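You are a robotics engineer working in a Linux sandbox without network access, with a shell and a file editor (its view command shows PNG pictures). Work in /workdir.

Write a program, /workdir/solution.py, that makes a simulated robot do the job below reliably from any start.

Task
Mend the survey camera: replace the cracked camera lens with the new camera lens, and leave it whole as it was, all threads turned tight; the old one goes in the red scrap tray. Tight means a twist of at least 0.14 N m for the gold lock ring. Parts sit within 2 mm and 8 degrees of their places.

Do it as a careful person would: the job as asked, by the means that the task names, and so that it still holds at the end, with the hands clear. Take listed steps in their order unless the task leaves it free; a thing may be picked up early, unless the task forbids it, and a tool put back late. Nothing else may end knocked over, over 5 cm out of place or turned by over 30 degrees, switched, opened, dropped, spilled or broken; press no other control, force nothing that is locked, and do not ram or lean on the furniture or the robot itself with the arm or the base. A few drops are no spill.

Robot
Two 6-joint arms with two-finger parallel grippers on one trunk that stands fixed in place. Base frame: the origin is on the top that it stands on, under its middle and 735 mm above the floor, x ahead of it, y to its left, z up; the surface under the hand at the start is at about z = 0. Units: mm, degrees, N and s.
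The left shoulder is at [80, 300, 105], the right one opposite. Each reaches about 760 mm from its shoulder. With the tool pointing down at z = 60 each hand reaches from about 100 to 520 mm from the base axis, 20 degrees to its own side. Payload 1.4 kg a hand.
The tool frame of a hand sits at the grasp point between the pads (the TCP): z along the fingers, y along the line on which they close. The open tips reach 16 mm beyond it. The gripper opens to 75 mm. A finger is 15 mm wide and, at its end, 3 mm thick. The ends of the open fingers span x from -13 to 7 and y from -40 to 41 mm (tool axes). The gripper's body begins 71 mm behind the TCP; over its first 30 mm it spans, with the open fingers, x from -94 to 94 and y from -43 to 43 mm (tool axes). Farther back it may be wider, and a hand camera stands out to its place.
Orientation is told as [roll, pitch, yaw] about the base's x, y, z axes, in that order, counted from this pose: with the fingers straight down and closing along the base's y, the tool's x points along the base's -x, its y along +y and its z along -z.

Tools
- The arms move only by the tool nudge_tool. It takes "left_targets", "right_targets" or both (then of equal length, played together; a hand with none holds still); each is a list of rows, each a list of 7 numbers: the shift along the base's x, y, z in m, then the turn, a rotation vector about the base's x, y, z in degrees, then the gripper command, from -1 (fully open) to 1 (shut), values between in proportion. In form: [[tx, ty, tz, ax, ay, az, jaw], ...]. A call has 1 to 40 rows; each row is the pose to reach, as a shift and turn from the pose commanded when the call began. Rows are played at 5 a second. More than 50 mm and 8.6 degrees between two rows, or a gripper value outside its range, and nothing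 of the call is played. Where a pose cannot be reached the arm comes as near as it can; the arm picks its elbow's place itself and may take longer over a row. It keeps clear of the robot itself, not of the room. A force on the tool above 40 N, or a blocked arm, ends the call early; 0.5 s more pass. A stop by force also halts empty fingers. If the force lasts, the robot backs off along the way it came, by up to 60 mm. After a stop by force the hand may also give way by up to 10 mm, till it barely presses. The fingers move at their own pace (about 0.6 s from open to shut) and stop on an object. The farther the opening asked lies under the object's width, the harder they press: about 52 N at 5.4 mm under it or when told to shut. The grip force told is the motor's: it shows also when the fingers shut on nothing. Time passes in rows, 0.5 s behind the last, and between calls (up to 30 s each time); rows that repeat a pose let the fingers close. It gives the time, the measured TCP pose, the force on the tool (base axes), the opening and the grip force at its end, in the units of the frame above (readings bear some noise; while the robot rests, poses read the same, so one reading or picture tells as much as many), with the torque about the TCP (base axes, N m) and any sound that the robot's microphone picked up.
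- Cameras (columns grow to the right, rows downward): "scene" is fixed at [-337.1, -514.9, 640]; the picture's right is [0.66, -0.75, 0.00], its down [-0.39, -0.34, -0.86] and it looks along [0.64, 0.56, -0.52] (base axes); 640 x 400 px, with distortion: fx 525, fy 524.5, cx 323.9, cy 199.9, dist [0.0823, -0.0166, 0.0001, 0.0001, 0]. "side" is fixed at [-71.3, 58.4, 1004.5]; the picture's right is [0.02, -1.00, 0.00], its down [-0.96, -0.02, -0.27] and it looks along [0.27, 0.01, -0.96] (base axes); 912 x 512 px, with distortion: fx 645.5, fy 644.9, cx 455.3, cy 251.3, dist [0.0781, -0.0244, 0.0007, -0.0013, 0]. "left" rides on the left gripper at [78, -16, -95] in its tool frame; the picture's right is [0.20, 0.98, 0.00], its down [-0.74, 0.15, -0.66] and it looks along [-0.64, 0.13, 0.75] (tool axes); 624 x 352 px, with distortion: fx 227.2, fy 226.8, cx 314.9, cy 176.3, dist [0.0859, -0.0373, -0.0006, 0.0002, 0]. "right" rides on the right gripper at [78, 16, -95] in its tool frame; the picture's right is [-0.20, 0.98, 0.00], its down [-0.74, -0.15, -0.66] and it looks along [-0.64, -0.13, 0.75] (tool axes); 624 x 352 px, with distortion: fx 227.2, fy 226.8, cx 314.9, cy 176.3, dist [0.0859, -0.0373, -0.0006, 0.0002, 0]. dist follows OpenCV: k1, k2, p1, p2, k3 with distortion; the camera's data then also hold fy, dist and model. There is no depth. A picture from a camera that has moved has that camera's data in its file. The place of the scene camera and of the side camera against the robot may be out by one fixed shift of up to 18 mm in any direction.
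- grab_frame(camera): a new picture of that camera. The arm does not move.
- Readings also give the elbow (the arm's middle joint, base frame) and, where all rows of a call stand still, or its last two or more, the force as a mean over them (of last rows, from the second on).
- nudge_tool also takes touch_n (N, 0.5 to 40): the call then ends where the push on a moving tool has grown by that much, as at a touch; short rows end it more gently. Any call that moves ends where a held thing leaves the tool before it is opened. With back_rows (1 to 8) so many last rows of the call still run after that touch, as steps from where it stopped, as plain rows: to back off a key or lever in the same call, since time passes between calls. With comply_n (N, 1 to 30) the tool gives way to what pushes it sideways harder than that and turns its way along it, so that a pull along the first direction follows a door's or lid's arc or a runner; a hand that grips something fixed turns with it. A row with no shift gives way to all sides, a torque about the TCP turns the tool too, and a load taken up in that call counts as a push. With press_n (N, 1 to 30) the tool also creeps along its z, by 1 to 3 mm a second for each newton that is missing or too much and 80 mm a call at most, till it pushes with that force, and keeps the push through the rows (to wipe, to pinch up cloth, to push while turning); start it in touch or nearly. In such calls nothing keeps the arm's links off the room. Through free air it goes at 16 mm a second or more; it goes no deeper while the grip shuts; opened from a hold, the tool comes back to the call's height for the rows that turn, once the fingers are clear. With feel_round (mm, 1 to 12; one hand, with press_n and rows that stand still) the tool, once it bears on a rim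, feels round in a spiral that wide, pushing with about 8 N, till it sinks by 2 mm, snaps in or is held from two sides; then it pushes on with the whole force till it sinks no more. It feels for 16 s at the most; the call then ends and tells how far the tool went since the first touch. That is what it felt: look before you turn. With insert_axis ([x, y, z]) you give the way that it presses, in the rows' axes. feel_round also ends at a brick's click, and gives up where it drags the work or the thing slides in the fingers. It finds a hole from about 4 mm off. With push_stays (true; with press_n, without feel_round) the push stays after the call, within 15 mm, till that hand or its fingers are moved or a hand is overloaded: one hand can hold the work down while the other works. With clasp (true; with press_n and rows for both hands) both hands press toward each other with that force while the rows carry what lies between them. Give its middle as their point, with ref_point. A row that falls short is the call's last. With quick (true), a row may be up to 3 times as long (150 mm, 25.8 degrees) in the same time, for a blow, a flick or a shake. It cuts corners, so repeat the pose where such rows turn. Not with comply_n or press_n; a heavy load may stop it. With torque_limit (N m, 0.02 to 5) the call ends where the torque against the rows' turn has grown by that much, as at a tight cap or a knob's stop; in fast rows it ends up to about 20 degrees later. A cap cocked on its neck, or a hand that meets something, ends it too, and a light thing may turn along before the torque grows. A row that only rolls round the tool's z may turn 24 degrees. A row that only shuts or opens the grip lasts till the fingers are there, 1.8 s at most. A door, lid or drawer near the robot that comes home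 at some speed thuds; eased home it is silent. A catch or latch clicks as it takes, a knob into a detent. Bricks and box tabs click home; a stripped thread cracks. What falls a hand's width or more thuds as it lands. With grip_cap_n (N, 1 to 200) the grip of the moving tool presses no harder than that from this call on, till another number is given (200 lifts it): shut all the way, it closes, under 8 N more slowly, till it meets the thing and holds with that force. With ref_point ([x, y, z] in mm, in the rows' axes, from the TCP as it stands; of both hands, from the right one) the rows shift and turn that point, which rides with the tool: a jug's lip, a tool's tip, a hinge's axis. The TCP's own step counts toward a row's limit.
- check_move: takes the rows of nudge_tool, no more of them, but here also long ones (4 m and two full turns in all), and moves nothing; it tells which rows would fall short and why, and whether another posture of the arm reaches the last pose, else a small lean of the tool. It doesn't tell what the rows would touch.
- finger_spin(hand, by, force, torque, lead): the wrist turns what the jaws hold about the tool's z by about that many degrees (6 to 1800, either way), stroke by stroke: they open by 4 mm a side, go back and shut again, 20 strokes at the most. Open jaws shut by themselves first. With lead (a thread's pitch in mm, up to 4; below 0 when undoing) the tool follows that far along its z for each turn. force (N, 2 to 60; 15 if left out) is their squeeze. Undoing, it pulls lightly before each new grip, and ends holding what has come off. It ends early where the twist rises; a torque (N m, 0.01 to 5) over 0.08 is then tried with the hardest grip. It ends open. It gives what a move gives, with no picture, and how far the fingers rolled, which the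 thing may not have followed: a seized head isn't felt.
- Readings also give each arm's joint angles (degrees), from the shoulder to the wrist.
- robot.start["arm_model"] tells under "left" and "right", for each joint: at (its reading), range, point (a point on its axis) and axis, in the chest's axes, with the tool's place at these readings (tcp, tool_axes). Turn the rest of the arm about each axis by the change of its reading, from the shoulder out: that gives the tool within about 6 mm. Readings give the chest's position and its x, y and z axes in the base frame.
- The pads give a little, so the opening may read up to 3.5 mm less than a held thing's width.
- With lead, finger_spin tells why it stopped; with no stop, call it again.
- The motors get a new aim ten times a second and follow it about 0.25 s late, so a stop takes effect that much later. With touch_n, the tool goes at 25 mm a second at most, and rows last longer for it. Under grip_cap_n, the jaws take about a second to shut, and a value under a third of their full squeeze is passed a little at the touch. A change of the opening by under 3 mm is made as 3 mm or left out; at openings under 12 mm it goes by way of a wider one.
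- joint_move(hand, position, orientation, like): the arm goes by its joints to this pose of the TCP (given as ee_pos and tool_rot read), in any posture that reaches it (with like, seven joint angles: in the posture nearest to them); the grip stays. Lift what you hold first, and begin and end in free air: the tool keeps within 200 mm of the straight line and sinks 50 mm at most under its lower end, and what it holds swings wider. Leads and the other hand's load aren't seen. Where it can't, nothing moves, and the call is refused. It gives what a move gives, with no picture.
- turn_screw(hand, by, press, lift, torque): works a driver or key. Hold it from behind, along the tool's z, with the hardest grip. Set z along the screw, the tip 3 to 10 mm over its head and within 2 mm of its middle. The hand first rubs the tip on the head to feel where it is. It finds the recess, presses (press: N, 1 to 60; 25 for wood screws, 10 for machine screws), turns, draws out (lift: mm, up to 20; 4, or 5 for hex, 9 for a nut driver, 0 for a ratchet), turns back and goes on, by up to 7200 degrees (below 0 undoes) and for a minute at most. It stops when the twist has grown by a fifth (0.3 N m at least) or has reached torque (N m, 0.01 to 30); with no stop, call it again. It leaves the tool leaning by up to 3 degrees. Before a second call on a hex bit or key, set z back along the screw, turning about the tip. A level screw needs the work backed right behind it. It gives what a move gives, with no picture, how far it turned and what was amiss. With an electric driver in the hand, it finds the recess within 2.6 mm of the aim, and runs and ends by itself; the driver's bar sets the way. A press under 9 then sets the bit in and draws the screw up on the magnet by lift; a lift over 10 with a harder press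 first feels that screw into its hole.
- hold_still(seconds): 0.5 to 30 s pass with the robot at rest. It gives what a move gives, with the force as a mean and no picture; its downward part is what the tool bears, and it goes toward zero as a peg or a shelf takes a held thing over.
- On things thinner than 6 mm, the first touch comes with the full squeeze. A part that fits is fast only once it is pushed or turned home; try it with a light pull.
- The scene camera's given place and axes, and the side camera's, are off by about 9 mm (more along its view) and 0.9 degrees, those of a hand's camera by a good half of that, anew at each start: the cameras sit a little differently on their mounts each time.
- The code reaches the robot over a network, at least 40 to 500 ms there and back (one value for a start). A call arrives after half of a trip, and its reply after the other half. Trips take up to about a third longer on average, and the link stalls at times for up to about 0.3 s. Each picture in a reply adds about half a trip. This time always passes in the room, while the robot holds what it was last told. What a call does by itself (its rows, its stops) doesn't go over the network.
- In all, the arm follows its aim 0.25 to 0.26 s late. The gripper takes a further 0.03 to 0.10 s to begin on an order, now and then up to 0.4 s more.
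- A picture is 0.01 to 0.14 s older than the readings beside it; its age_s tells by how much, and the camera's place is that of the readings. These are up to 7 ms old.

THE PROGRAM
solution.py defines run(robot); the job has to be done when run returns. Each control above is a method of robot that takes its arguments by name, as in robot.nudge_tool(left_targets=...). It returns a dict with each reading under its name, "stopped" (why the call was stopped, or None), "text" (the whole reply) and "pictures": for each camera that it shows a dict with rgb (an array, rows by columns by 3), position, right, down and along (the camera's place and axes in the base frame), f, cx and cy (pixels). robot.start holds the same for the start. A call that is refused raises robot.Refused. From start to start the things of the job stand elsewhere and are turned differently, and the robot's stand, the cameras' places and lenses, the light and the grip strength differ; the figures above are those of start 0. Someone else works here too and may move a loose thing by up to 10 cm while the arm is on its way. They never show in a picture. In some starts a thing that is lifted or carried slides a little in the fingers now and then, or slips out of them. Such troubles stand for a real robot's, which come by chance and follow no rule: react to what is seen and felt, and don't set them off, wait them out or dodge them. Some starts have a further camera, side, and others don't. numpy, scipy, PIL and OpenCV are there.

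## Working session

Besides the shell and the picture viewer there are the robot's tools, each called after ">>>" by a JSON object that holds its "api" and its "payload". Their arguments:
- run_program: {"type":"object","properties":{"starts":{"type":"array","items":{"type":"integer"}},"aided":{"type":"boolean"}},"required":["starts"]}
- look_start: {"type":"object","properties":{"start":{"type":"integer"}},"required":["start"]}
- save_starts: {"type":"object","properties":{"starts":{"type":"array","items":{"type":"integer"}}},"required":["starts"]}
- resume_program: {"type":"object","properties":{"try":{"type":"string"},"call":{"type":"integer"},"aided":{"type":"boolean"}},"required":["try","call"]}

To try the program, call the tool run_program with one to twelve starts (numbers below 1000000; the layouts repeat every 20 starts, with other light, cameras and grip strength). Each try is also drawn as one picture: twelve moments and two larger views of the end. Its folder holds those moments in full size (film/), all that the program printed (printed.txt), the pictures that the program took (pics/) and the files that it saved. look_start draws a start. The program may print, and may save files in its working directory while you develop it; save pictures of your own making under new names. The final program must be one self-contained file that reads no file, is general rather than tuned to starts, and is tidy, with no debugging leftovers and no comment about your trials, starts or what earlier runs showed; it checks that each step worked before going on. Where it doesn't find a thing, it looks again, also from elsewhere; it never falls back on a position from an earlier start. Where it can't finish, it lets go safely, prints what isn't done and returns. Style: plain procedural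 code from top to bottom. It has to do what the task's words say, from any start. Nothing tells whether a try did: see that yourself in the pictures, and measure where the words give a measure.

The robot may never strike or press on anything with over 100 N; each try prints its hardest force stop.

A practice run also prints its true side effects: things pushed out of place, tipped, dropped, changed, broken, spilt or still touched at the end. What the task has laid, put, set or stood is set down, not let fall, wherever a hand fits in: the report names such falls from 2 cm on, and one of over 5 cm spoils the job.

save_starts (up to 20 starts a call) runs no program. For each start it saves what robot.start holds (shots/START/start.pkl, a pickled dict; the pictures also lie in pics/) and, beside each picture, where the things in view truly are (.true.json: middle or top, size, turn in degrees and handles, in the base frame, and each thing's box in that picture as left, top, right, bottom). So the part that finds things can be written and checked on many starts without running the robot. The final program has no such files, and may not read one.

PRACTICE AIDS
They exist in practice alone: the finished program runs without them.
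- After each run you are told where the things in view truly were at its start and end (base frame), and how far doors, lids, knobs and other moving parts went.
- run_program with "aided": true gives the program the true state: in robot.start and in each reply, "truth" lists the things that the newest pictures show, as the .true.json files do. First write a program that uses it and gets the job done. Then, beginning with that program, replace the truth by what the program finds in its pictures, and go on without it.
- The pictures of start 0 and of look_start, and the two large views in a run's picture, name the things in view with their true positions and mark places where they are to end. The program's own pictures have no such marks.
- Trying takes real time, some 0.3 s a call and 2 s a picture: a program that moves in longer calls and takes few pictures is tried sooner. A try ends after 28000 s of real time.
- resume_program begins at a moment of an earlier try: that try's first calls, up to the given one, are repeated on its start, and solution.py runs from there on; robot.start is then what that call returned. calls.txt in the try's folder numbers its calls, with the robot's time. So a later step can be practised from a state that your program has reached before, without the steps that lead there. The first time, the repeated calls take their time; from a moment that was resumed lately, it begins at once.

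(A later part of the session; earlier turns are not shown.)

View /workdir/v/a.png

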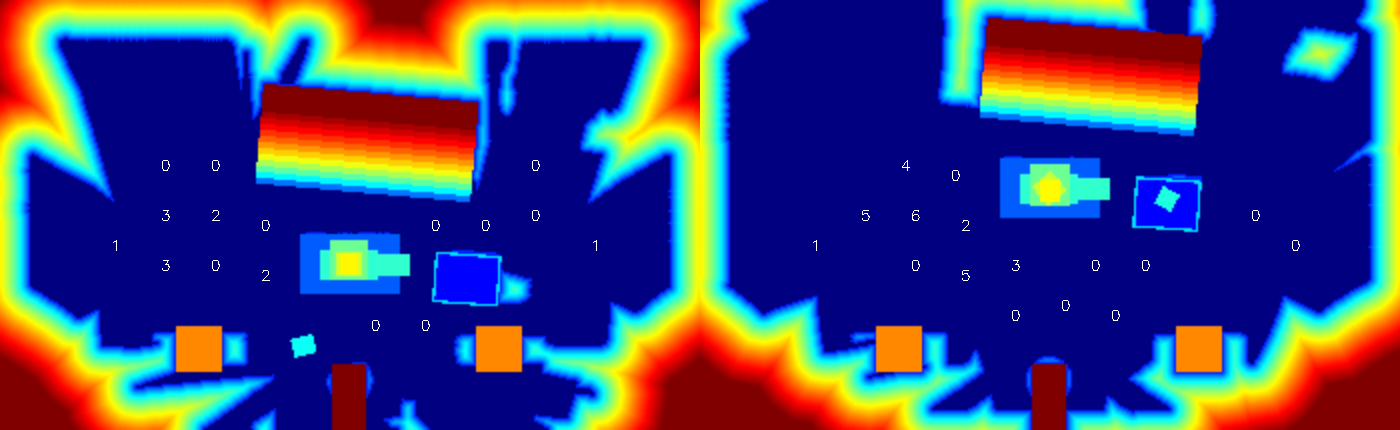

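```bash
cd /workdir && wc -l src/*.py && cat mk.sh && cat src/10_base.py src/20_cam.py src/30_fit.py
```

```text
  145 src/10_base.py
  164 src/20_cam.py
  208 src/30_fit.py
  244 src/40_arm.py
  336 src/50_room.py
  532 src/60_job.py
   85 src/dev.py
   39 src/drop.py
    1 src/exp.py
 1754 total
#!/bin/bash
cd /workdir; cat src/[0-9]*.py src/dev.py src/${1:-exp}.py > solution.py; python3 -c "import ast;ast.parse(open('solution.py').read())"
import cv2
import numpy as np
from numpy.linalg import inv, norm
from scipy.optimize import least_squares, minimize
from scipy.spatial.transform import Rotation

HANDS = ("left", "right")
DOWN = np.diag([-1.0, 1.0, -1.0, 1.0])
FULL_GAP = 75.0
GRID = 50.0
TRAVEL_HEIGHT = 140.0
LEAST_ELBOW = 32.0
YAWS, LEANS = np.arange(0, 360, 10), np.array([0, 8, 16, 24])

LENS_TOP, LENS_RADIUS, GLASS_RADIUS, SPIGOT_RADIUS = 38.1, 14.55, 12.45, 15.6
FLANGE_FOOT, FLANGE_TOP, FLANGE_RADIUS = 13.0, 16.65, 19.0
RING_TOP, RING_RADIUS, BORE_RADIUS = 14.2, 24.5, 15.4
COLLAR_TOP, COLLAR_BORE, COLLAR_RADIUS = 78.0, 16.1, 21.0
LENS_SEAT, RING_SEAT, RING_LOOSE = 63.35, 71.85, 74.4
TRAY_FLOOR, TRAY_TOP, PLATE_TOP = 4.0, 30.0, 12.0
THREAD_ANGLE, TIGHT = 1100.0, 0.25

state = {}


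class Setback(Exception):
    """A step did not work, but may be tried again."""


class Stuck(Exception):
    """A thing that should lift freely is still held fast."""


class Failed(Exception):
    """A step did not work and could not be put right."""


# ---------------------------------------------------------------- geometry

def frame(place=(0, 0, 0), turn=(0, 0, 0)):
    """4 x 4 pose from a place (mm) and a rotation vector (degrees)."""
    pose = np.eye(4)
    pose[:3, :3] = cv2.Rodrigues(np.radians(np.array(turn, float)))[0]
    pose[:3, 3] = place
    return pose


def turn_of(pose):
    return Rotation.from_matrix(pose[:3, :3]).as_rotvec(degrees=True)


def yaw_of(pose):
    return np.degrees(np.arctan2(-pose[0, 1], pose[1, 1]))


def tilt_of(pose):
    return np.degrees(np.arccos(np.clip(pose[2, 2], -1, 1)))


def wrap(angle):
    return (angle + 180) % 360 - 180


def upright(place, yaw=0.0):
    return frame(place, (0, 0, yaw))


def shifted(pose, shift):
    return frame(shift) @ pose


def raised(pose, height):
    return shifted(pose, (0, 0, height))


def turned(pose, turn, about):
    """The pose, turned in the room's axes about a point."""
    return frame(about, turn) @ frame(-np.asarray(about)) @ pose


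def apply(pose, points):
    return np.asarray(points, float) @ pose[:3, :3].T + pose[:3, 3]


def twists(poses, others):
    """Shift and turn (room axes) that lead from each of the others to each of the poses."""
    poses, others = np.reshape(poses, (-1, 4, 4)), np.reshape(others, (-1, 4, 4))
    turns = Rotation.from_matrix(poses[:, :3, :3] @ others[:, :3, :3].transpose(0, 2, 1))
    return np.c_[poses[:, :3, 3] - others[:, :3, 3], turns.as_rotvec(degrees=True)]


def twisted(poses, changes):
    """The poses, each shifted and turned about its own origin."""
    poses = np.broadcast_to(poses, (len(changes), 4, 4)).copy()
    poses[:, :3, :3] = Rotation.from_rotvec(changes[:, 3:], degrees=True).as_matrix() @ poses[:, :3, :3]
    poses[:, :3, 3] += changes[:, :3]
    return poses


def apart(pose, other):
    """Distance and angle between two poses."""
    twist = twists(pose, other)[0]
    return norm(twist[:3]), norm(twist[3:])


def beside(pose, other):
    """Level distance between two poses."""
    return norm(pose[:2, 3] - other[:2, 3])


def lattice(*axes):
    return np.stack(np.meshgrid(*axes, indexing="ij"), -1).reshape(-1, len(axes)).astype(float)


def span(half, step):
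    return np.arange(-half, half + 1e-6, step)


def circle(radius, z, count=48):
    """Points and tangents of a level circle, counter-clockwise."""
    angle = np.arange(count) * 2 * np.pi / count
    cos, sin = np.cos(angle), np.sin(angle)
    return np.c_[radius * cos, radius * sin, np.full(count, z)], np.c_[-sin, cos, 0 * cos]


def line(start, end, count, inset=0.1):
    """Points and tangents of a straight edge, without its very ends."""
    start, end = np.array(start, float), np.array(end, float)
    along = np.linspace(inset, 1 - inset, count)[:, None]
    return start + along * (end - start), np.tile((end - start) / norm(end - start), (count, 1))


def joined(edges):
    return np.vstack([e[0] for e in edges]), np.vstack([e[1] for e in edges])


def rectangle(half_x, half_y, z, step, inset=0.1, y=0.0):
    corners = [np.array([sx * half_x, y + sy * half_y, z]) for sx, sy in ((1, -1), (1, 1), (-1, 1), (-1, -1))]
    sides = zip(corners, corners[1:] + corners[:1])
    return joined([line(a, b, max(2, int(norm(b - a) / step)), inset) for a, b in sides])


def drum(radius, low, high):
    return np.vstack([circle(radius, low, 24)[0], circle(radius, high, 24)[0]])


# ---------------------------------------------------------------- pictures

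MIXES = {"light": (0.34, 0.33, 0.33), "grey": (1, -0.6, -0.4), "gold": (0.7, 0.3, -1),
         "blue": (-0.5, -0.5, 1), "red": (1, -0.8, -0.2)}


def given_pose(picture):
    pose = frame(picture["position"])
    axes = np.c_[picture["right"], picture["down"], picture["along"]]
    pose[:3, :3] = Rotation.from_matrix(axes).as_matrix()
    return pose


def make_shot(picture, pose):
    """A picture together with its camera's pose and a mask of what the hand hides."""
    rgb = np.asarray(picture["rgb"], np.float32)
    return {"rgb": rgb, "pose": pose, "hidden": np.zeros(rgb.shape[:2], np.uint8),
            "focal": np.array([picture["f"], picture.get("fy", picture["f"])]),
            "centre": np.array([picture["cx"], picture["cy"]]),
            "dist": np.array(picture.get("dist", np.zeros(5)), float)}


def channel(shot, name):
    """One mix of the colours; a leading minus gives its negative."""
    if name not in shot:
        mix = np.float32(MIXES[name.lstrip("-")]) * (-1 if name[0] == "-" else 1)
        shot[name] = cv2.GaussianBlur(shot["rgb"] @ mix, (0, 0), 0.6)
    return shot[name]


def project(shot, points):
    seen = (points - shot["pose"][:3, 3]) @ shot["pose"][:3, :3]
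    depth = np.maximum(seen[..., 2], 1.0)
    x, y = seen[..., 0] / depth, seen[..., 1] / depth
    k1, k2, p1, p2, k3 = shot["dist"]
    r2 = np.minimum(x * x + y * y, 2.6)
    gain = 1 + r2 * (k1 + r2 * (k2 + r2 * k3))
    bent = np.stack([x * gain + 2 * p1 * x * y + p2 * (r2 + 2 * x * x),
                     y * gain + 2 * p2 * x * y + p1 * (r2 + 2 * y * y)], -1)
    return np.clip(bent * shot["focal"] + shot["centre"], -9999, 9999)


def rays(shot, pixels):
    """Viewing directions of pixels, in the camera's axes."""
    flat = ((pixels - shot["centre"]) / shot["focal"]).reshape(-1, 1, 2)
    flat = cv2.undistortPointsIter(flat, np.eye(3), shot["dist"], None, None, (cv2.TERM_CRITERIA_COUNT, 20, 0))
    return np.c_[flat.reshape(-1, 2), np.ones(len(flat))]


def on_level(pose, directions, z=0.0):
    """Where rays from a camera at this pose meet a level plane."""
    ways = directions @ pose[:3, :3].T
    return pose[:2, 3] + ways[:, :2] * ((z - pose[2, 3]) / np.minimum(ways[:, 2], -1e-3))[:, None]


def sample(image, pixels, outside=0.0):
    """The image's values at pixels, given as an array of any shape."""
    flat = pixels.reshape(-1, 2).astype(np.float32)
    table = np.resize(flat, (len(flat) // 1024 + 1, 1024, 2))
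    values = cv2.remap(image, table, None, cv2.INTER_LINEAR, borderMode=cv2.BORDER_CONSTANT, borderValue=outside)
    return values.reshape(-1)[:len(flat)].reshape(pixels.shape[:-1])


def covered(shot, solids, grow=2):
    """Mask of what the hand and these convex solids (point sets) hide."""
    mask = shot["hidden"].copy()
    for solid in solids:
        hull = cv2.convexHull(np.round(project(shot, solid)).astype(np.int32))
        cv2.fillConvexPoly(mask, hull, 1)
        cv2.polylines(mask, [hull], True, 1, 2 * grow)
    return mask


# ---------------------------------------------------------------- the mat's grid

def mat_pixels(shot):
    red, green, blue = cv2.split(cv2.GaussianBlur(shot["rgb"], (0, 0), 1.0))
    return (green - red > 0.17 * green) & (blue - red > 0.08 * green) & (blue < 1.35 * green) & (green > 45)


def bare(shot, points):
    """Whether the picture shows bare mat at each of these points."""
    if "bare" not in shot:
        mat = (mat_pixels(shot) & (shot["hidden"] == 0)).astype(np.uint8)
        shot["bare"] = cv2.morphologyEx(cv2.medianBlur(mat, 5), cv2.MORPH_OPEN, np.ones((5, 5), np.uint8))
    return sample(shot["bare"], project(shot, points)) > 0


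def grid_marks(shot):
    """Pixels on thin bright lines of the mat, with their normals and strengths."""
    smooth = cv2.GaussianBlur(np.log(shot["rgb"] @ np.float32([0.5, 0.35, 0.15]) + 10), (0, 0), 1.1)
    gx, gy, xx, yy, xy = (cv2.Sobel(smooth, -1, a, b) / scale
                          for a, b, scale in ((1, 0, 8), (0, 1, 8), (2, 0, 4), (0, 2, 4), (1, 1, 4)))
    root = np.sqrt((xx - yy) ** 2 / 4 + xy ** 2)
    across, along = (xx + yy) / 2 - root, (xx + yy) / 2 + root
    angle = 0.5 * np.arctan2(2 * xy, xx - yy) + np.pi / 2
    crest = -(gx * np.cos(angle) + gy * np.sin(angle)) / np.minimum(across, -1e-9)
    strength = -across - np.abs(along)
    mat = (mat_pixels(shot) & (shot["hidden"] == 0)).astype(np.uint8)
    mat = cv2.erode(mat, np.ones((7, 7), np.uint8), borderValue=0)
    rows, cols = np.nonzero((mat > 0) & (np.abs(crest) < 0.6) & (strength > 0))
    best = np.argsort(-strength[rows, cols])[:int(np.clip(mat.sum() // 22, 1, 5000))]
    rows, cols = rows[best], cols[best]
    normals = np.c_[np.cos(angle[rows, cols]), np.sin(angle[rows, cols])]
    return np.c_[cols, rows] + normals * crest[rows, cols, None], normals, strength[rows, cols]


def pose_from_grid(shot, pivot):
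    """The camera's true pose, read off the mat's grid near the expected one; None if the grid does not tell."""
    guess = shot["pose"]
    pixels, normals, strength = grid_marks(shot)
    if len(pixels) < 300:
        return None
    marks, aside = rays(shot, pixels), rays(shot, pixels + normals)
    spots = on_level(guess, marks)
    way = on_level(guess, rays(shot, pixels + normals[:, ::-1] * [-1, 1])) - spots
    angle = np.arctan2(way[:, 1], way[:, 0])
    keep = (np.abs(np.sin(2 * angle)) < 0.6) & (norm(spots - guess[:2, 3], axis=1) < 2.2 * guess[2, 3] + 40)
    axis = (np.abs(np.cos(angle)) > 0.707).astype(int)[keep]
    if min(np.sum(axis == 0), np.sum(axis == 1)) < 80:
        return None
    marks, aside, index = marks[keep], aside[keep], np.arange(len(axis))
    weight = np.minimum(strength[keep], np.percentile(strength[keep], 85)) ** 1.5
    weight /= weight.sum()

    def varied(pose, shift, turn):
        return shifted(turned(pose, turn, pivot), shift)

    def phases(x):
        waves = weight * np.exp(2j * np.pi / GRID * on_level(varied(guess, (0, 0, x[3]), x[:3]), marks)[index, axis])
        return np.array([waves[axis == 0].sum(), waves[axis == 1].sum()])

    def disorder(x):
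        return -np.abs(phases(x)).sum() + (x[3] / 150) ** 2

    best = None
    for first in [(0, 0, 0, 0)] + [(a, b, c, 0) for a in (-3, 3) for b in (-3, 3) for c in (-3, 3)]:
        simplex = first + np.vstack([np.zeros(4), np.diag([1.2, 1.2, 1.2, 5])])
        found = minimize(disorder, first, method="Nelder-Mead",
                         options={"initial_simplex": simplex, "xatol": 0.05, "fatol": 1e-3})
        if best is None or found.fun < best.fun:
            best = found
        if best.fun < -0.8:
            break
    phase = np.angle(phases(best.x)) * GRID / (2 * np.pi)
    origin = state.get("grid origin", phase)
    pose = varied(guess, (*((origin - phase + GRID / 2) % GRID - GRID / 2), best.x[3]), best.x[:3])
    for scale in (1.5, 0.7, 0.4):
        spots = on_level(pose, marks)[index, axis]
        lines = np.round((spots - origin[axis]) / GRID) * GRID + origin[axis]
        pixel = np.abs(on_level(pose, aside)[index, axis] - spots) + 1e-6
        near = np.abs(spots - lines) < 4 * scale * pixel
        if min(np.sum(near & (axis == 0)), np.sum(near & (axis == 1))) < 50:
            return None
        found = least_squares(lambda x: ((on_level(varied(pose, x[:3], x[3:]), marks)[index, axis] - lines) / pixel)[near],
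                              np.zeros(6), loss="cauchy", f_scale=scale)
        pose = varied(pose, found.x[:3], found.x[3:])
    spread = np.sqrt(np.diag(inv(found.jac.T @ found.jac + 1e-9 * np.eye(6))))
    if weight[near].sum() < 0.5 or spread[:3].max() > 1.0 or norm(turn_of(pose @ inv(guess))) > 12:
        return None
    state["grid origin"] = origin
    return pose


# ---------------------------------------------------------------- outlines of the things
# An outline is a list of (colour mix, points, tangents, solids that may hide them), in the thing's own frame.
# Seen from outside, the mix is higher to the left of each tangent.

def facing(edge, eye, sign, least=0.0):
    """The part of a level, counter-clockwise edge on the eye's side (sign 1) or on the far side (sign -1)."""
    points, tangents = edge
    ways = (eye - points)[:, :2]
    keep = sign * np.sum(ways * tangents[:, 1::-1] * [1, -1], axis=1) > least * norm(ways, axis=1)
    return points[keep], tangents[keep]


def flanks(radius, low, high, eye, count):
    """The two straight edges of an upright cylinder's silhouette."""
    bearing = np.arctan2(eye[1], eye[0])
    half = np.arccos(radius / max(np.hypot(eye[0], eye[1]), radius + 1e-3))
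    ends = [(radius * np.cos(bearing + s * half), radius * np.sin(bearing + s * half)) for s in (1, -1)]
    return joined([line((*ends[0], low), (*ends[0], high), count), line((*ends[1], high), (*ends[1], low), count)])


def finger_outline(gap):
    edges = []
    for side in (1, -1):
        corners = [(7.3, 20.26, -42), (7.05, 7.52, -10.8), (6.82, 2.87, 16.37), (6.82, 0, 16.37),
                   (-6.33, 0, 15.92), (-50.43, 2.27, -35)]
        corners = [(x, side * (y + gap / 2), z) for x, y, z in corners]
        for a, b, count, inset in zip(corners, corners[1:], (12, 12, 3, 5, 16), (0.1, 0.12, 0.3, 0.2, 0.06)):
            edges.append(line(a, b, count, inset) if side > 0 else line(b, a, count, inset))
    return [("-light", *joined(edges), [])]


def hand_solids(gap):
    """The fingers and the gripper's body, in the tool's frame."""
    tip = [(7, 0, 16.5), (7, 3, 16.5), (-6.5, 0, 16), (-6.5, 3, 16), (7, 0, -11), (7, 7.7, -11), (-30, 0, -11)]
    root = [(7, 0, -11), (7, 7.7, -11), (-30, 0, -11), (8, 0, -72), (8, 33, -72), (-80, 0, -72), (8, 24, -48)]
    fingers = [(np.array(part) + [0, gap / 2, 0]) * [1, side, 1] for part in (tip, root) for side in (1, -1)]
    return fingers + [lattice((-90, 10), (-60, 60), (-68, -85))]


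def lens_outline(eye):
    return [("blue", *facing(circle(GLASS_RADIUS, LENS_TOP - 2.1, 60), eye, -1), []),
            ("blue", *facing(circle(GLASS_RADIUS, LENS_TOP, 60), eye, 1), []),
            ("-light", *facing(circle(LENS_RADIUS, LENS_TOP, 60), eye, -1), []),
            ("-light", *flanks(LENS_RADIUS, FLANGE_TOP + 2, LENS_TOP, eye, 8), []),
            ("-light", *facing(circle(FLANGE_RADIUS, FLANGE_TOP, 60), eye, 1, 0.4), [])]


def free_lens_outline(eye):
    flange = drum(FLANGE_RADIUS, FLANGE_FOOT, FLANGE_TOP)
    return lens_outline(eye) + [("light", *facing(circle(FLANGE_RADIUS, FLANGE_FOOT, 72), eye, 1, 0.55), []),
                                ("-light", *facing(circle(SPIGOT_RADIUS, 0, 72), eye, 1), [flange])]


def ring_outline(eye):
    top, lens = circle(RING_RADIUS, RING_TOP, 80), drum(LENS_RADIUS, RING_TOP, LENS_SEAT + LENS_TOP - RING_SEAT)
    return [("gold", *facing(top, eye, -1), [lens]),
            ("red", *facing(top, eye, 1), []),
            ("gold", *facing(circle(RING_RADIUS - 0.5, 0, 80), eye, 1), []),
            ("gold", *flanks(RING_RADIUS, 0, RING_TOP, eye, 5), [])]


def flipped_ring_outline(eye):
    return [(mix, points, tangents, []) for mix, points, tangents, _ in ring_outline(eye)]


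def free_ring_outline(eye):
    return flipped_ring_outline(eye) + [("-gold", *facing(circle(BORE_RADIUS, RING_TOP, 60), eye, 1), [])]


def silhouette_end(radius, z, eye, side):
    """The curved edge of a cylinder's silhouette at its top (side 1) or foot (side -1), seen from anywhere."""
    over = np.sign(eye[2] - z)
    points, tangents = facing(circle(radius, z, 60), eye, -over * side)
    return points, over * tangents


def fallen_lens_outline(eye):
    band, flange = [circle(FLANGE_RADIUS, z, 60) for z in (FLANGE_FOOT, FLANGE_TOP)], drum(FLANGE_RADIUS, FLANGE_FOOT, FLANGE_TOP)
    barrel = joined([flanks(LENS_RADIUS, FLANGE_TOP + 2, LENS_TOP, eye, 10), silhouette_end(LENS_RADIUS, LENS_TOP, eye, 1)])
    spigot = joined([flanks(SPIGOT_RADIUS, 0, FLANGE_FOOT - 2, eye, 6), silhouette_end(SPIGOT_RADIUS, 0, eye, -1)])
    return [("-light", *barrel, [flange] * int(eye[2] < FLANGE_TOP)), ("-light", *spigot, [flange] * int(eye[2] > FLANGE_FOOT)),
            ("light", *facing(band[0], eye, 1, 0.6), []), ("-light", *facing(band[1], eye, 1, 0.6), [])]


def fallen_ring_outline(eye):
    ends = [silhouette_end(RING_RADIUS, RING_TOP, eye, 1), silhouette_end(RING_RADIUS, 0, eye, -1)]
    return [("gold", *joined(ends + [flanks(RING_RADIUS, 0, RING_TOP, eye, 8)]), [])]


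# How a lens or the ring may come to rest: its own frame in a level one. Where it lies, its top points along x.
RESTS = {"lens": np.eye(4), "ring": np.eye(4),
         "lying lens": frame((0, 0, 19.4), (0, 103, 0)) @ frame((0, 0, -(FLANGE_FOOT + FLANGE_TOP) / 2)),
         "standing ring": frame((0, 0, RING_RADIUS), (0, 90, 0)) @ frame((0, 0, -RING_TOP / 2)),
         "flipped lens": frame((0, 0, LENS_TOP), (0, 180, 0)), "flipped ring": frame((0, 0, RING_TOP), (0, 180, 0))}


def resting(kind, outline):
    """An outline as it comes out in one of these level frames."""
    rest = RESTS[kind]
    return lambda eye: [(mix, apply(rest, points), tangents @ rest[:3, :3].T, [apply(rest, solid) for solid in solids])
                        for mix, points, tangents, solids in outline(apply(inv(rest), eye))]


def collar_outline(eye):
    return [("-light", *circle(COLLAR_BORE, COLLAR_TOP, 60), []), ("light", *circle(COLLAR_RADIUS, COLLAR_TOP, 80), [])]


def tray_outline(eye):
    return [("red", *facing(rectangle(64.7, 49.6, TRAY_TOP, 4, 0.12), eye, -1), []),
            ("red", *facing(rectangle(63.8, 49.3, 0.5, 10, 0.12), eye, 1), [])]


def vise_outline(eye):
    body = lattice((-33, 33), (-39, 39), (12, 58))
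    tower = drum(RING_RADIUS + 1, 58, LENS_SEAT + LENS_TOP)
    jaws = [lattice((-30, 30), (y - 9, y + 9), (12, 44)) for y in (-49, 49)]
    screw = lattice((-16, 16), (-120, -58), (12, 44))
    return [("grey", *facing(rectangle(59.67, 99.67, 11.75, 5), eye, -1), [body, tower, screw] + jaws),
            ("grey", *facing(rectangle(59.9, 99.9, 0.3, 5), eye, 1), [screw]),
            ("light", *rectangle(29.3, 8.28, 44.2, 4, 0.15, 48.93), [body, tower]),
            ("light", *rectangle(29.3, 8.28, 44.2, 4, 0.15, -48.93), [body, tower])]


# ---------------------------------------------------------------- fitting outlines to a picture

def visible_edges(shot, pose, outline, solids=()):
    """Per colour mix: the unhidden points of an outline at this pose, their pixels and outward normals."""
    parts = []
    height, width = shot["hidden"].shape
    for mix, points, tangents, own in outline(apply(inv(pose), shot["pose"][:3, 3])):
        if len(points) == 0:
            continue
        pixels = project(shot, apply(pose, points))
        way = project(shot, apply(pose, points + 0.1 * tangents)) - pixels
        normals = way[:, ::-1] * [-1, 1] / (norm(way, axis=1, keepdims=True) + 1e-9)
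        mask = covered(shot, [apply(pose, solid) for solid in own] + list(solids))
        keep = (sample(mask, pixels, 1) == 0) & np.all((pixels > 4) & (pixels < [width - 5, height - 5]), axis=1)
        if keep.any():
            parts.append((mix, points[keep], pixels[keep], normals[keep]))
    return parts


def nearest_edges(image, pixels, normals, reach):
    """Along each normal, how far off the best falling edge lies, and its strength."""
    steps = span(reach + 1, 0.5)
    across = steps[None, :, None] * normals[:, None]
    profile = sum(sample(image, (pixels + k * normals[:, ::-1] * [-1, 1])[:, None] + across, np.nan) for k in (-1, 0, 1))
    fall = np.nan_to_num(profile[:, :-2] - profile[:, 2:]) / 3
    peak = (fall[:, 1:-1] >= fall[:, 2:]) & (fall[:, 1:-1] >= fall[:, :-2])
    score = np.where(peak, fall[:, 1:-1], 0) * np.exp(-0.5 * (steps[2:-2] / reach) ** 2)
    best, index = score.argmax(axis=1) + 1, np.arange(len(pixels))
    before, top, after = (fall[index, best + k] for k in (-1, 0, 1))
    fine = 0.25 * np.clip((before - after) / np.minimum(before - 2 * top + after, -1e-6), -1, 1)
    return steps[best + 1] + fine, np.where(score.max(axis=1) > 0, top, 0)


def edge_scores(shot, pose, outline, shifts, solids=()):
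    """How well an outline lies on edges under each of the shifts."""
    score = np.zeros(len(shifts))
    for mix, points, _, normals in visible_edges(shot, pose, outline, solids):
        image = cv2.GaussianBlur(channel(shot, mix), (0, 0), 1.0)
        pixels = project(shot, apply(pose, points)[None] + shifts[:, None])
        score += np.clip(sample(image, pixels - 1.5 * normals) - sample(image, pixels + 1.5 * normals), -20, 20).sum(axis=1)
    return score


def best_shift(shot, poses, outline, shifts, solids=()):
    """Of one or more poses under each of the shifts, the one where an outline lies best on edges."""
    poses = np.reshape(poses, (-1, 4, 4))
    scores = np.array([edge_scores(shot, pose, outline, shifts, solids) for pose in poses])
    pose, shift = np.unravel_index(scores.argmax(), scores.shape)
    return shifted(poses[pose], shifts[shift])


def fit(shot, guess, outline, leeway, solids=(), pivot=(0, 0, 0), reaches=(4, 2.5, 1.5)):
    """Fit an outline to the picture's edges; gives the pose and the share of the outline that lies on edges.

    leeway: how far the guess may be out, along and about the thing's own axes at the pivot (0 holds it).
    """
    leeway, pivot = np.array(leeway, float), np.array(pivot, float)
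    free = leeway > 0
    x, share = np.zeros(free.sum()), 0.0

    def placed(x):
        change = np.zeros(6)
        change[free] = x
        return guess @ frame(pivot + change[:3], change[3:]) @ frame(-pivot)

    for reach in reaches:
        parts = visible_edges(shot, placed(x), outline, solids)
        if sum(len(part[1]) for part in parts) < 15:
            return placed(x), 0.0
        points, pixels, normals = (np.vstack([part[k] for part in parts]) for k in (1, 2, 3))
        offset, strength = np.hstack([nearest_edges(channel(shot, part[0]), part[2], part[3], reach) for part in parts])
        hits, weight = pixels + normals * offset[:, None], np.clip((strength - 2) / 5, 0, 1)

        def misses(x):
            return np.sum((project(shot, apply(placed(x), points)) - hits) * normals, axis=1)

        def cost(x):
            miss = misses(x) / (0.25 * reach)
            return np.r_[weight * np.sign(miss) * np.sqrt(np.log1p(miss ** 2)), x / leeway[free]]

        x = least_squares(cost, x, max_nfev=25).x
        share = np.mean((np.abs(misses(x)) < 0.8) & (weight > 0.3))
    return placed(x), share
```

```bash
cd /workdir && cat src/40_arm.py
```

```text
# ---------------------------------------------------------------- the arms and where they truly are

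def begin(robot):
    state.clear()
    state.update(robot=robot, reply=robot.start, things={"trunk": np.eye(4)}, kinds={}, lost={}, held=None,
                 busy=None, refused=[], mat=np.zeros(MAP_SHAPE, bool), thread=0.0)
    chest = frame(robot.start["chest position"])
    chest[:3, :3] = np.transpose(robot.start["chest axes"])
    for hand in HANDS:
        model = robot.start["arm_model"][hand]
        joints = norm(model["axis"], axis=1) > 0.5
        at, axes, points, ranges = (np.array(model[key], float)[joints] for key in ("at", "axis", "point", "range"))
        ranges[2, 0] = max(ranges[2, 0], LEAST_ELBOW)
        tool = frame(model["tcp"])
        tool[:3, :3] = Rotation.from_matrix(np.transpose(model["tool_axes"])).as_matrix()
        state[hand] = {"joints": joints, "at": at, "axes": axes @ chest[:3, :3].T, "points": apply(chest, points),
                       "ranges": ranges, "tool": chest @ tool, "gap": FULL_GAP, "calibrated": False,
                       "mount": inv(read_pose(hand)) @ given_pose(robot.start["pictures"][hand]),
                       "seen at": np.zeros((0, 6)), "seen errors": np.zeros((0, 6)),
                       "joint error": np.zeros(6), "fixed error": np.zeros(6), "local errors": np.zeros((0, 6))}
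        state["things"][hand + " foot"] = frame((*state[hand]["points"][0, :2], 0))


def reading(hand, name):
    return np.array(state["reply"][hand + "_" + name], float)


def read_pose(hand):
    """The tool's pose as the motors tell it."""
    pose = frame(reading(hand, "ee_pos"))
    pose[:3, :3] = Rotation.from_euler("xyz", reading(hand, "tool_rot"), degrees=True).as_matrix()
    return pose @ DOWN


def joint_angles(hand):
    return reading(hand, "joint angles")[None, state[hand]["joints"]]


def chain(hand, angles):
    """Tool poses as they would be read at these joint angles, and their Jacobians."""
    arm = state[hand]
    poses, axes, points = np.tile(np.eye(4), (len(angles), 1, 1)), [], []
    for axis, point, turns in zip(arm["axes"], arm["points"], (angles - arm["at"]).T):
        axes.append(poses[:, :3, :3] @ axis)
        points.append(poses[:, :3, :3] @ point + poses[:, :3, 3])
        poses[:, :3, :3] = Rotation.from_rotvec(axes[-1] * turns[:, None], degrees=True).as_matrix() @ poses[:, :3, :3]
        poses[:, :3, 3] = points[-1] - poses[:, :3, :3] @ point
    poses = poses @ arm["tool"]
    columns = [np.c_[np.radians(np.cross(axis, poses[:, :3, 3] - point)), axis] for axis, point in zip(axes, points)]
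    return poses, np.stack(columns, -1)


def closeness(angles, others):
    return np.exp(-0.5 * np.sum((angles[:, None] - others) ** 2, axis=2) / 60 ** 2)


def errors_at(hand, angles, jacobians):
    """Shift and turn from the tool's reading to its true pose, at these joint angles."""
    arm = state[hand]
    return jacobians @ arm["joint error"] + arm["fixed error"] + closeness(angles, arm["seen at"]) @ arm["local errors"]


def learn(hand, tool):
    """Add a true pose of the tool to those seen before, and fit the arm's errors to them (a Gaussian process)."""
    arm = state[hand]
    angles = arm["seen at"] = np.vstack([arm["seen at"], joint_angles(hand)])[-40:]
    errors = arm["seen errors"] = np.vstack([arm["seen errors"], twists(tool, read_pose(hand))])[-40:]
    joint, fixed, noise, scale = 2.0, 30.0, 0.5, np.diag([1, 1, 1, 0.1, 0.1, 0.1])
    jacobians = chain(hand, angles)[1].reshape(-1, 6)
    kernel = joint * jacobians @ jacobians.T + np.kron(fixed + closeness(angles, angles) + noise * np.eye(len(angles)), scale)
    weights = np.linalg.solve(kernel, errors.ravel())
    arm["joint error"], arm["local errors"] = joint * jacobians.T @ weights, weights.reshape(-1, 6) @ scale
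    arm["fixed error"] = fixed * arm["local errors"].sum(axis=0) + noise * arm["local errors"][-1]


def tool_pose(hand):
    """The tool's true pose."""
    angles = joint_angles(hand)
    return twisted(read_pose(hand), errors_at(hand, angles, chain(hand, angles)[1]))[0]


def polar(hand, places):
    """Distance and bearing of places from the foot of an arm."""
    way = np.asarray(places)[..., :2] - state[hand]["points"][0, :2]
    return norm(way, axis=-1), np.degrees(np.arctan2(way[..., 1], way[..., 0]))


def solve(hand, poses):
    """For true tool poses: joint angles, degrees left to the nearest joint's end, and the poses as they would be read."""
    arm, poses = state[hand], np.array(poses)
    angles = np.tile(arm["at"], (len(poses), 1))
    angles[:, 0] = arm["axes"][0, 2] * polar(hand, poses[:, :3, 3])[1]
    for _ in range(16):
        reads, jacobians = chain(hand, angles)
        errors = errors_at(hand, angles, jacobians)
        misses = twists(poses, twisted(reads, errors))
        if np.abs(misses).max() < 0.05:
            break
        across = jacobians.transpose(0, 2, 1)
        steps = np.linalg.solve(across @ jacobians + 1e-3 * np.eye(6), across @ misses[..., None])[..., 0]
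        angles += steps / np.maximum(np.abs(steps).max(axis=1, keepdims=True) / 30, 1)
    room = np.minimum(angles - arm["ranges"][:, 0], arm["ranges"][:, 1] - angles).min(axis=1)
    return angles, room - 10 * norm(misses, axis=1), twisted(poses, -errors)


def calibrate(hand, picture):
    """Find how the hand's camera sits on its mount, from the open fingers in its picture."""
    arm, shot = state[hand], make_shot(picture, np.eye(4))
    fingers = finger_outline(reading(hand, "finger_gap"))
    tool = best_shift(shot, inv(arm["mount"]), lambda eye: fingers, lattice(span(12, 1), span(12, 1), span(26, 2)))
    tool, share = fit(shot, tool, lambda eye: fingers, (5, 5, 5, 0.4, 0.4, 0.4), pivot=arm["mount"][:3, 3])
    if share > 0.7:
        arm["mount"], arm["calibrated"] = inv(tool), True


def look(hand):
    """A picture from the hand's camera; the grid in it tells where the hand truly is, and where the mat is bare."""
    arm, picture = state[hand], state["robot"].grab_frame(camera=hand)["pictures"][hand]
    if not arm["calibrated"]:
        calibrate(hand, picture)
    tool = tool_pose(hand)
    shot = make_shot(picture, tool @ arm["mount"])
    shot["hidden"] = covered(shot, [apply(tool, solid) for solid in hand_solids(reading(hand, "finger_gap"))])
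    pose = pose_from_grid(shot, tool[:3, 3]) if arm["calibrated"] else None
    shot["sure"] = pose is not None
    if shot["sure"]:
        shot["pose"] = pose
        learn(hand, pose @ inv(arm["mount"]))
        state["mat"] |= bare(shot, MAP).reshape(MAP_SHAPE) & (norm(MAP - pose[:3, 3], axis=1) < 3 * pose[2, 3]).reshape(MAP_SHAPE)
    return shot


# ---------------------------------------------------------------- moving

def rows_for(hand, reads, start):
    changes = twists(reads, start) * [0.001, 0.001, 0.001, 1, 1, 1]
    for before, turn in zip(changes[:, 3:], changes[1:, 3:]):
        other_way = turn * (1 - 360 / (norm(turn) + 1e-9))
        if norm(other_way - before) < norm(turn - before) > 90:
            turn[:] = other_way
    return np.c_[changes, np.full(len(changes), 1 - 2 * state[hand]["gap"] / FULL_GAP)].tolist()


def move(hand, poses, step=25.0, turn_step=8.0, rest=1, **options):
    """Send the tool through true poses on straight lines; False where a torque limit ended it."""
    reads = [read_pose(hand)]
    for goal in solve(hand, poses)[2]:
        twist = twists(goal, reads[-1])
        count = int(np.ceil(max(norm(twist[0, :3]) / step, norm(twist[0, 3:]) / turn_step, 1)))
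        reads += list(twisted(reads[-1], twist * np.arange(1, count + 1)[:, None] / count))
    reads += reads[-1:] * rest
    for first in range(1, len(reads), 21):
        rows = rows_for(hand, reads[first:first + 21], reads[first - 1])
        state["reply"] = state["robot"].nudge_tool(**{hand + "_targets": rows}, **options)
        stopped = state["reply"]["stopped"]
        if stopped and "torque grew" in stopped:
            return False
        if stopped:
            raise Setback(stopped)
    return True


def settle(hand, goal):
    """Take up what the soft joints left short of the goal."""
    for _ in range(3):
        distance, angle = apart(goal, tool_pose(hand))
        if distance < 1.0 and angle < 0.8:
            return
        if distance > 25 or angle > 10:
            raise Setback("the hand fell short")
        move(hand, [goal])


def aloft(hand, pose):
    """The pose at travelling height, leaning outward as far as the arm needs, and its joint angles."""
    top = raised(pose, max(TRAVEL_HEIGHT - pose[2, 3], 0))
    bearing = np.radians(polar(hand, top[:3, 3])[1])
    leans = np.arange(0, 50, 4)
    options = twisted(top, leans[:, None] * [0, 0, 0, np.sin(bearing), -np.cos(bearing), 0])
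    angles, room, _ = solve(hand, options)
    best = np.argmax(np.minimum(room, 4) - 0.01 * leans)
    return options[best], angles[best]


def drawn_in(hand, pose, radius):
    """The pose, moved toward the arm's foot until it lies within a radius."""
    distance, bearing = polar(hand, pose[:3, 3])
    return shifted(pose, apply(upright((0, 0, 0), bearing), (min(radius - distance, 0), 0, 0)))


def route(hand, goal):
    """Poses that lead up, over and down to the goal; the arm draws in on the way where it would come near things."""
    start, heights, options = tool_pose(hand), height_map(), []
    for radius in (600, 280, 240, 200):
        stops = [start, drawn_in(hand, start, radius), drawn_in(hand, goal, radius), goal]
        stops = [aloft(hand, pose)[1] for pose in stops]
        legs = [np.linspace(a, b, int(np.abs(b - a).max() / 6 + 1.9))[1:] for a, b in zip(stops, stops[1:])]
        angles = np.vstack(stops[:1] + legs)
        reads, jacobians = chain(hand, angles)
        poses = twisted(reads, errors_at(hand, angles, jacobians))
        options.append((crowding(raised(poses, -25), heights, FULL_GAP).max() + 0.2 * len(poses), [*poses, goal]))
    return min(options, key=lambda option: option[0])[1]


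def can_reach(hand, goal):
    make_way(hand)
    poses = route(hand, goal)
    rows = rows_for(hand, solve(hand, poses[:-2:3] + poses[-2:])[2], read_pose(hand))
    return "fall short" not in state["robot"].check_move(**{hand + "_targets": rows})["text"]


def grip_pose(place, yaw, lean=0.0, depth=0.0):
    """The tool over a place that lies depth beyond its TCP; it leans about the line on which the fingers close."""
    return upright(place, yaw) @ frame(turn=(0, -lean, 0)) @ DOWN @ frame((0, 0, -depth))


def park(hand):
    foot = state[hand]["points"][0]
    side = upright((*foot[:2], TRAVEL_HEIGHT), 35 * np.sign(foot[1]))
    move(hand, route(hand, side @ grip_pose((220, 0, 0), 0, 8)))
    state["busy"] = None


def make_way(hand):
    if state["busy"] not in (None, hand):
        park(state["busy"])
    state["busy"] = hand


def travel(hand, goal):
    """Bring a hand to travelling height over the goal, with the other one out of its way."""
    make_way(hand)
    goal = aloft(hand, goal)[0]
    move(hand, route(hand, goal))
    distance, angle = apart(goal, tool_pose(hand))
    if distance > 25 or angle > 10:
        raise Setback("the hand fell short")


def set_gap(hand, gap, rise=0.0, **options):
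    state[hand]["gap"] = gap
    move(hand, [raised(tool_pose(hand), rise)], rest=3, **options)
```

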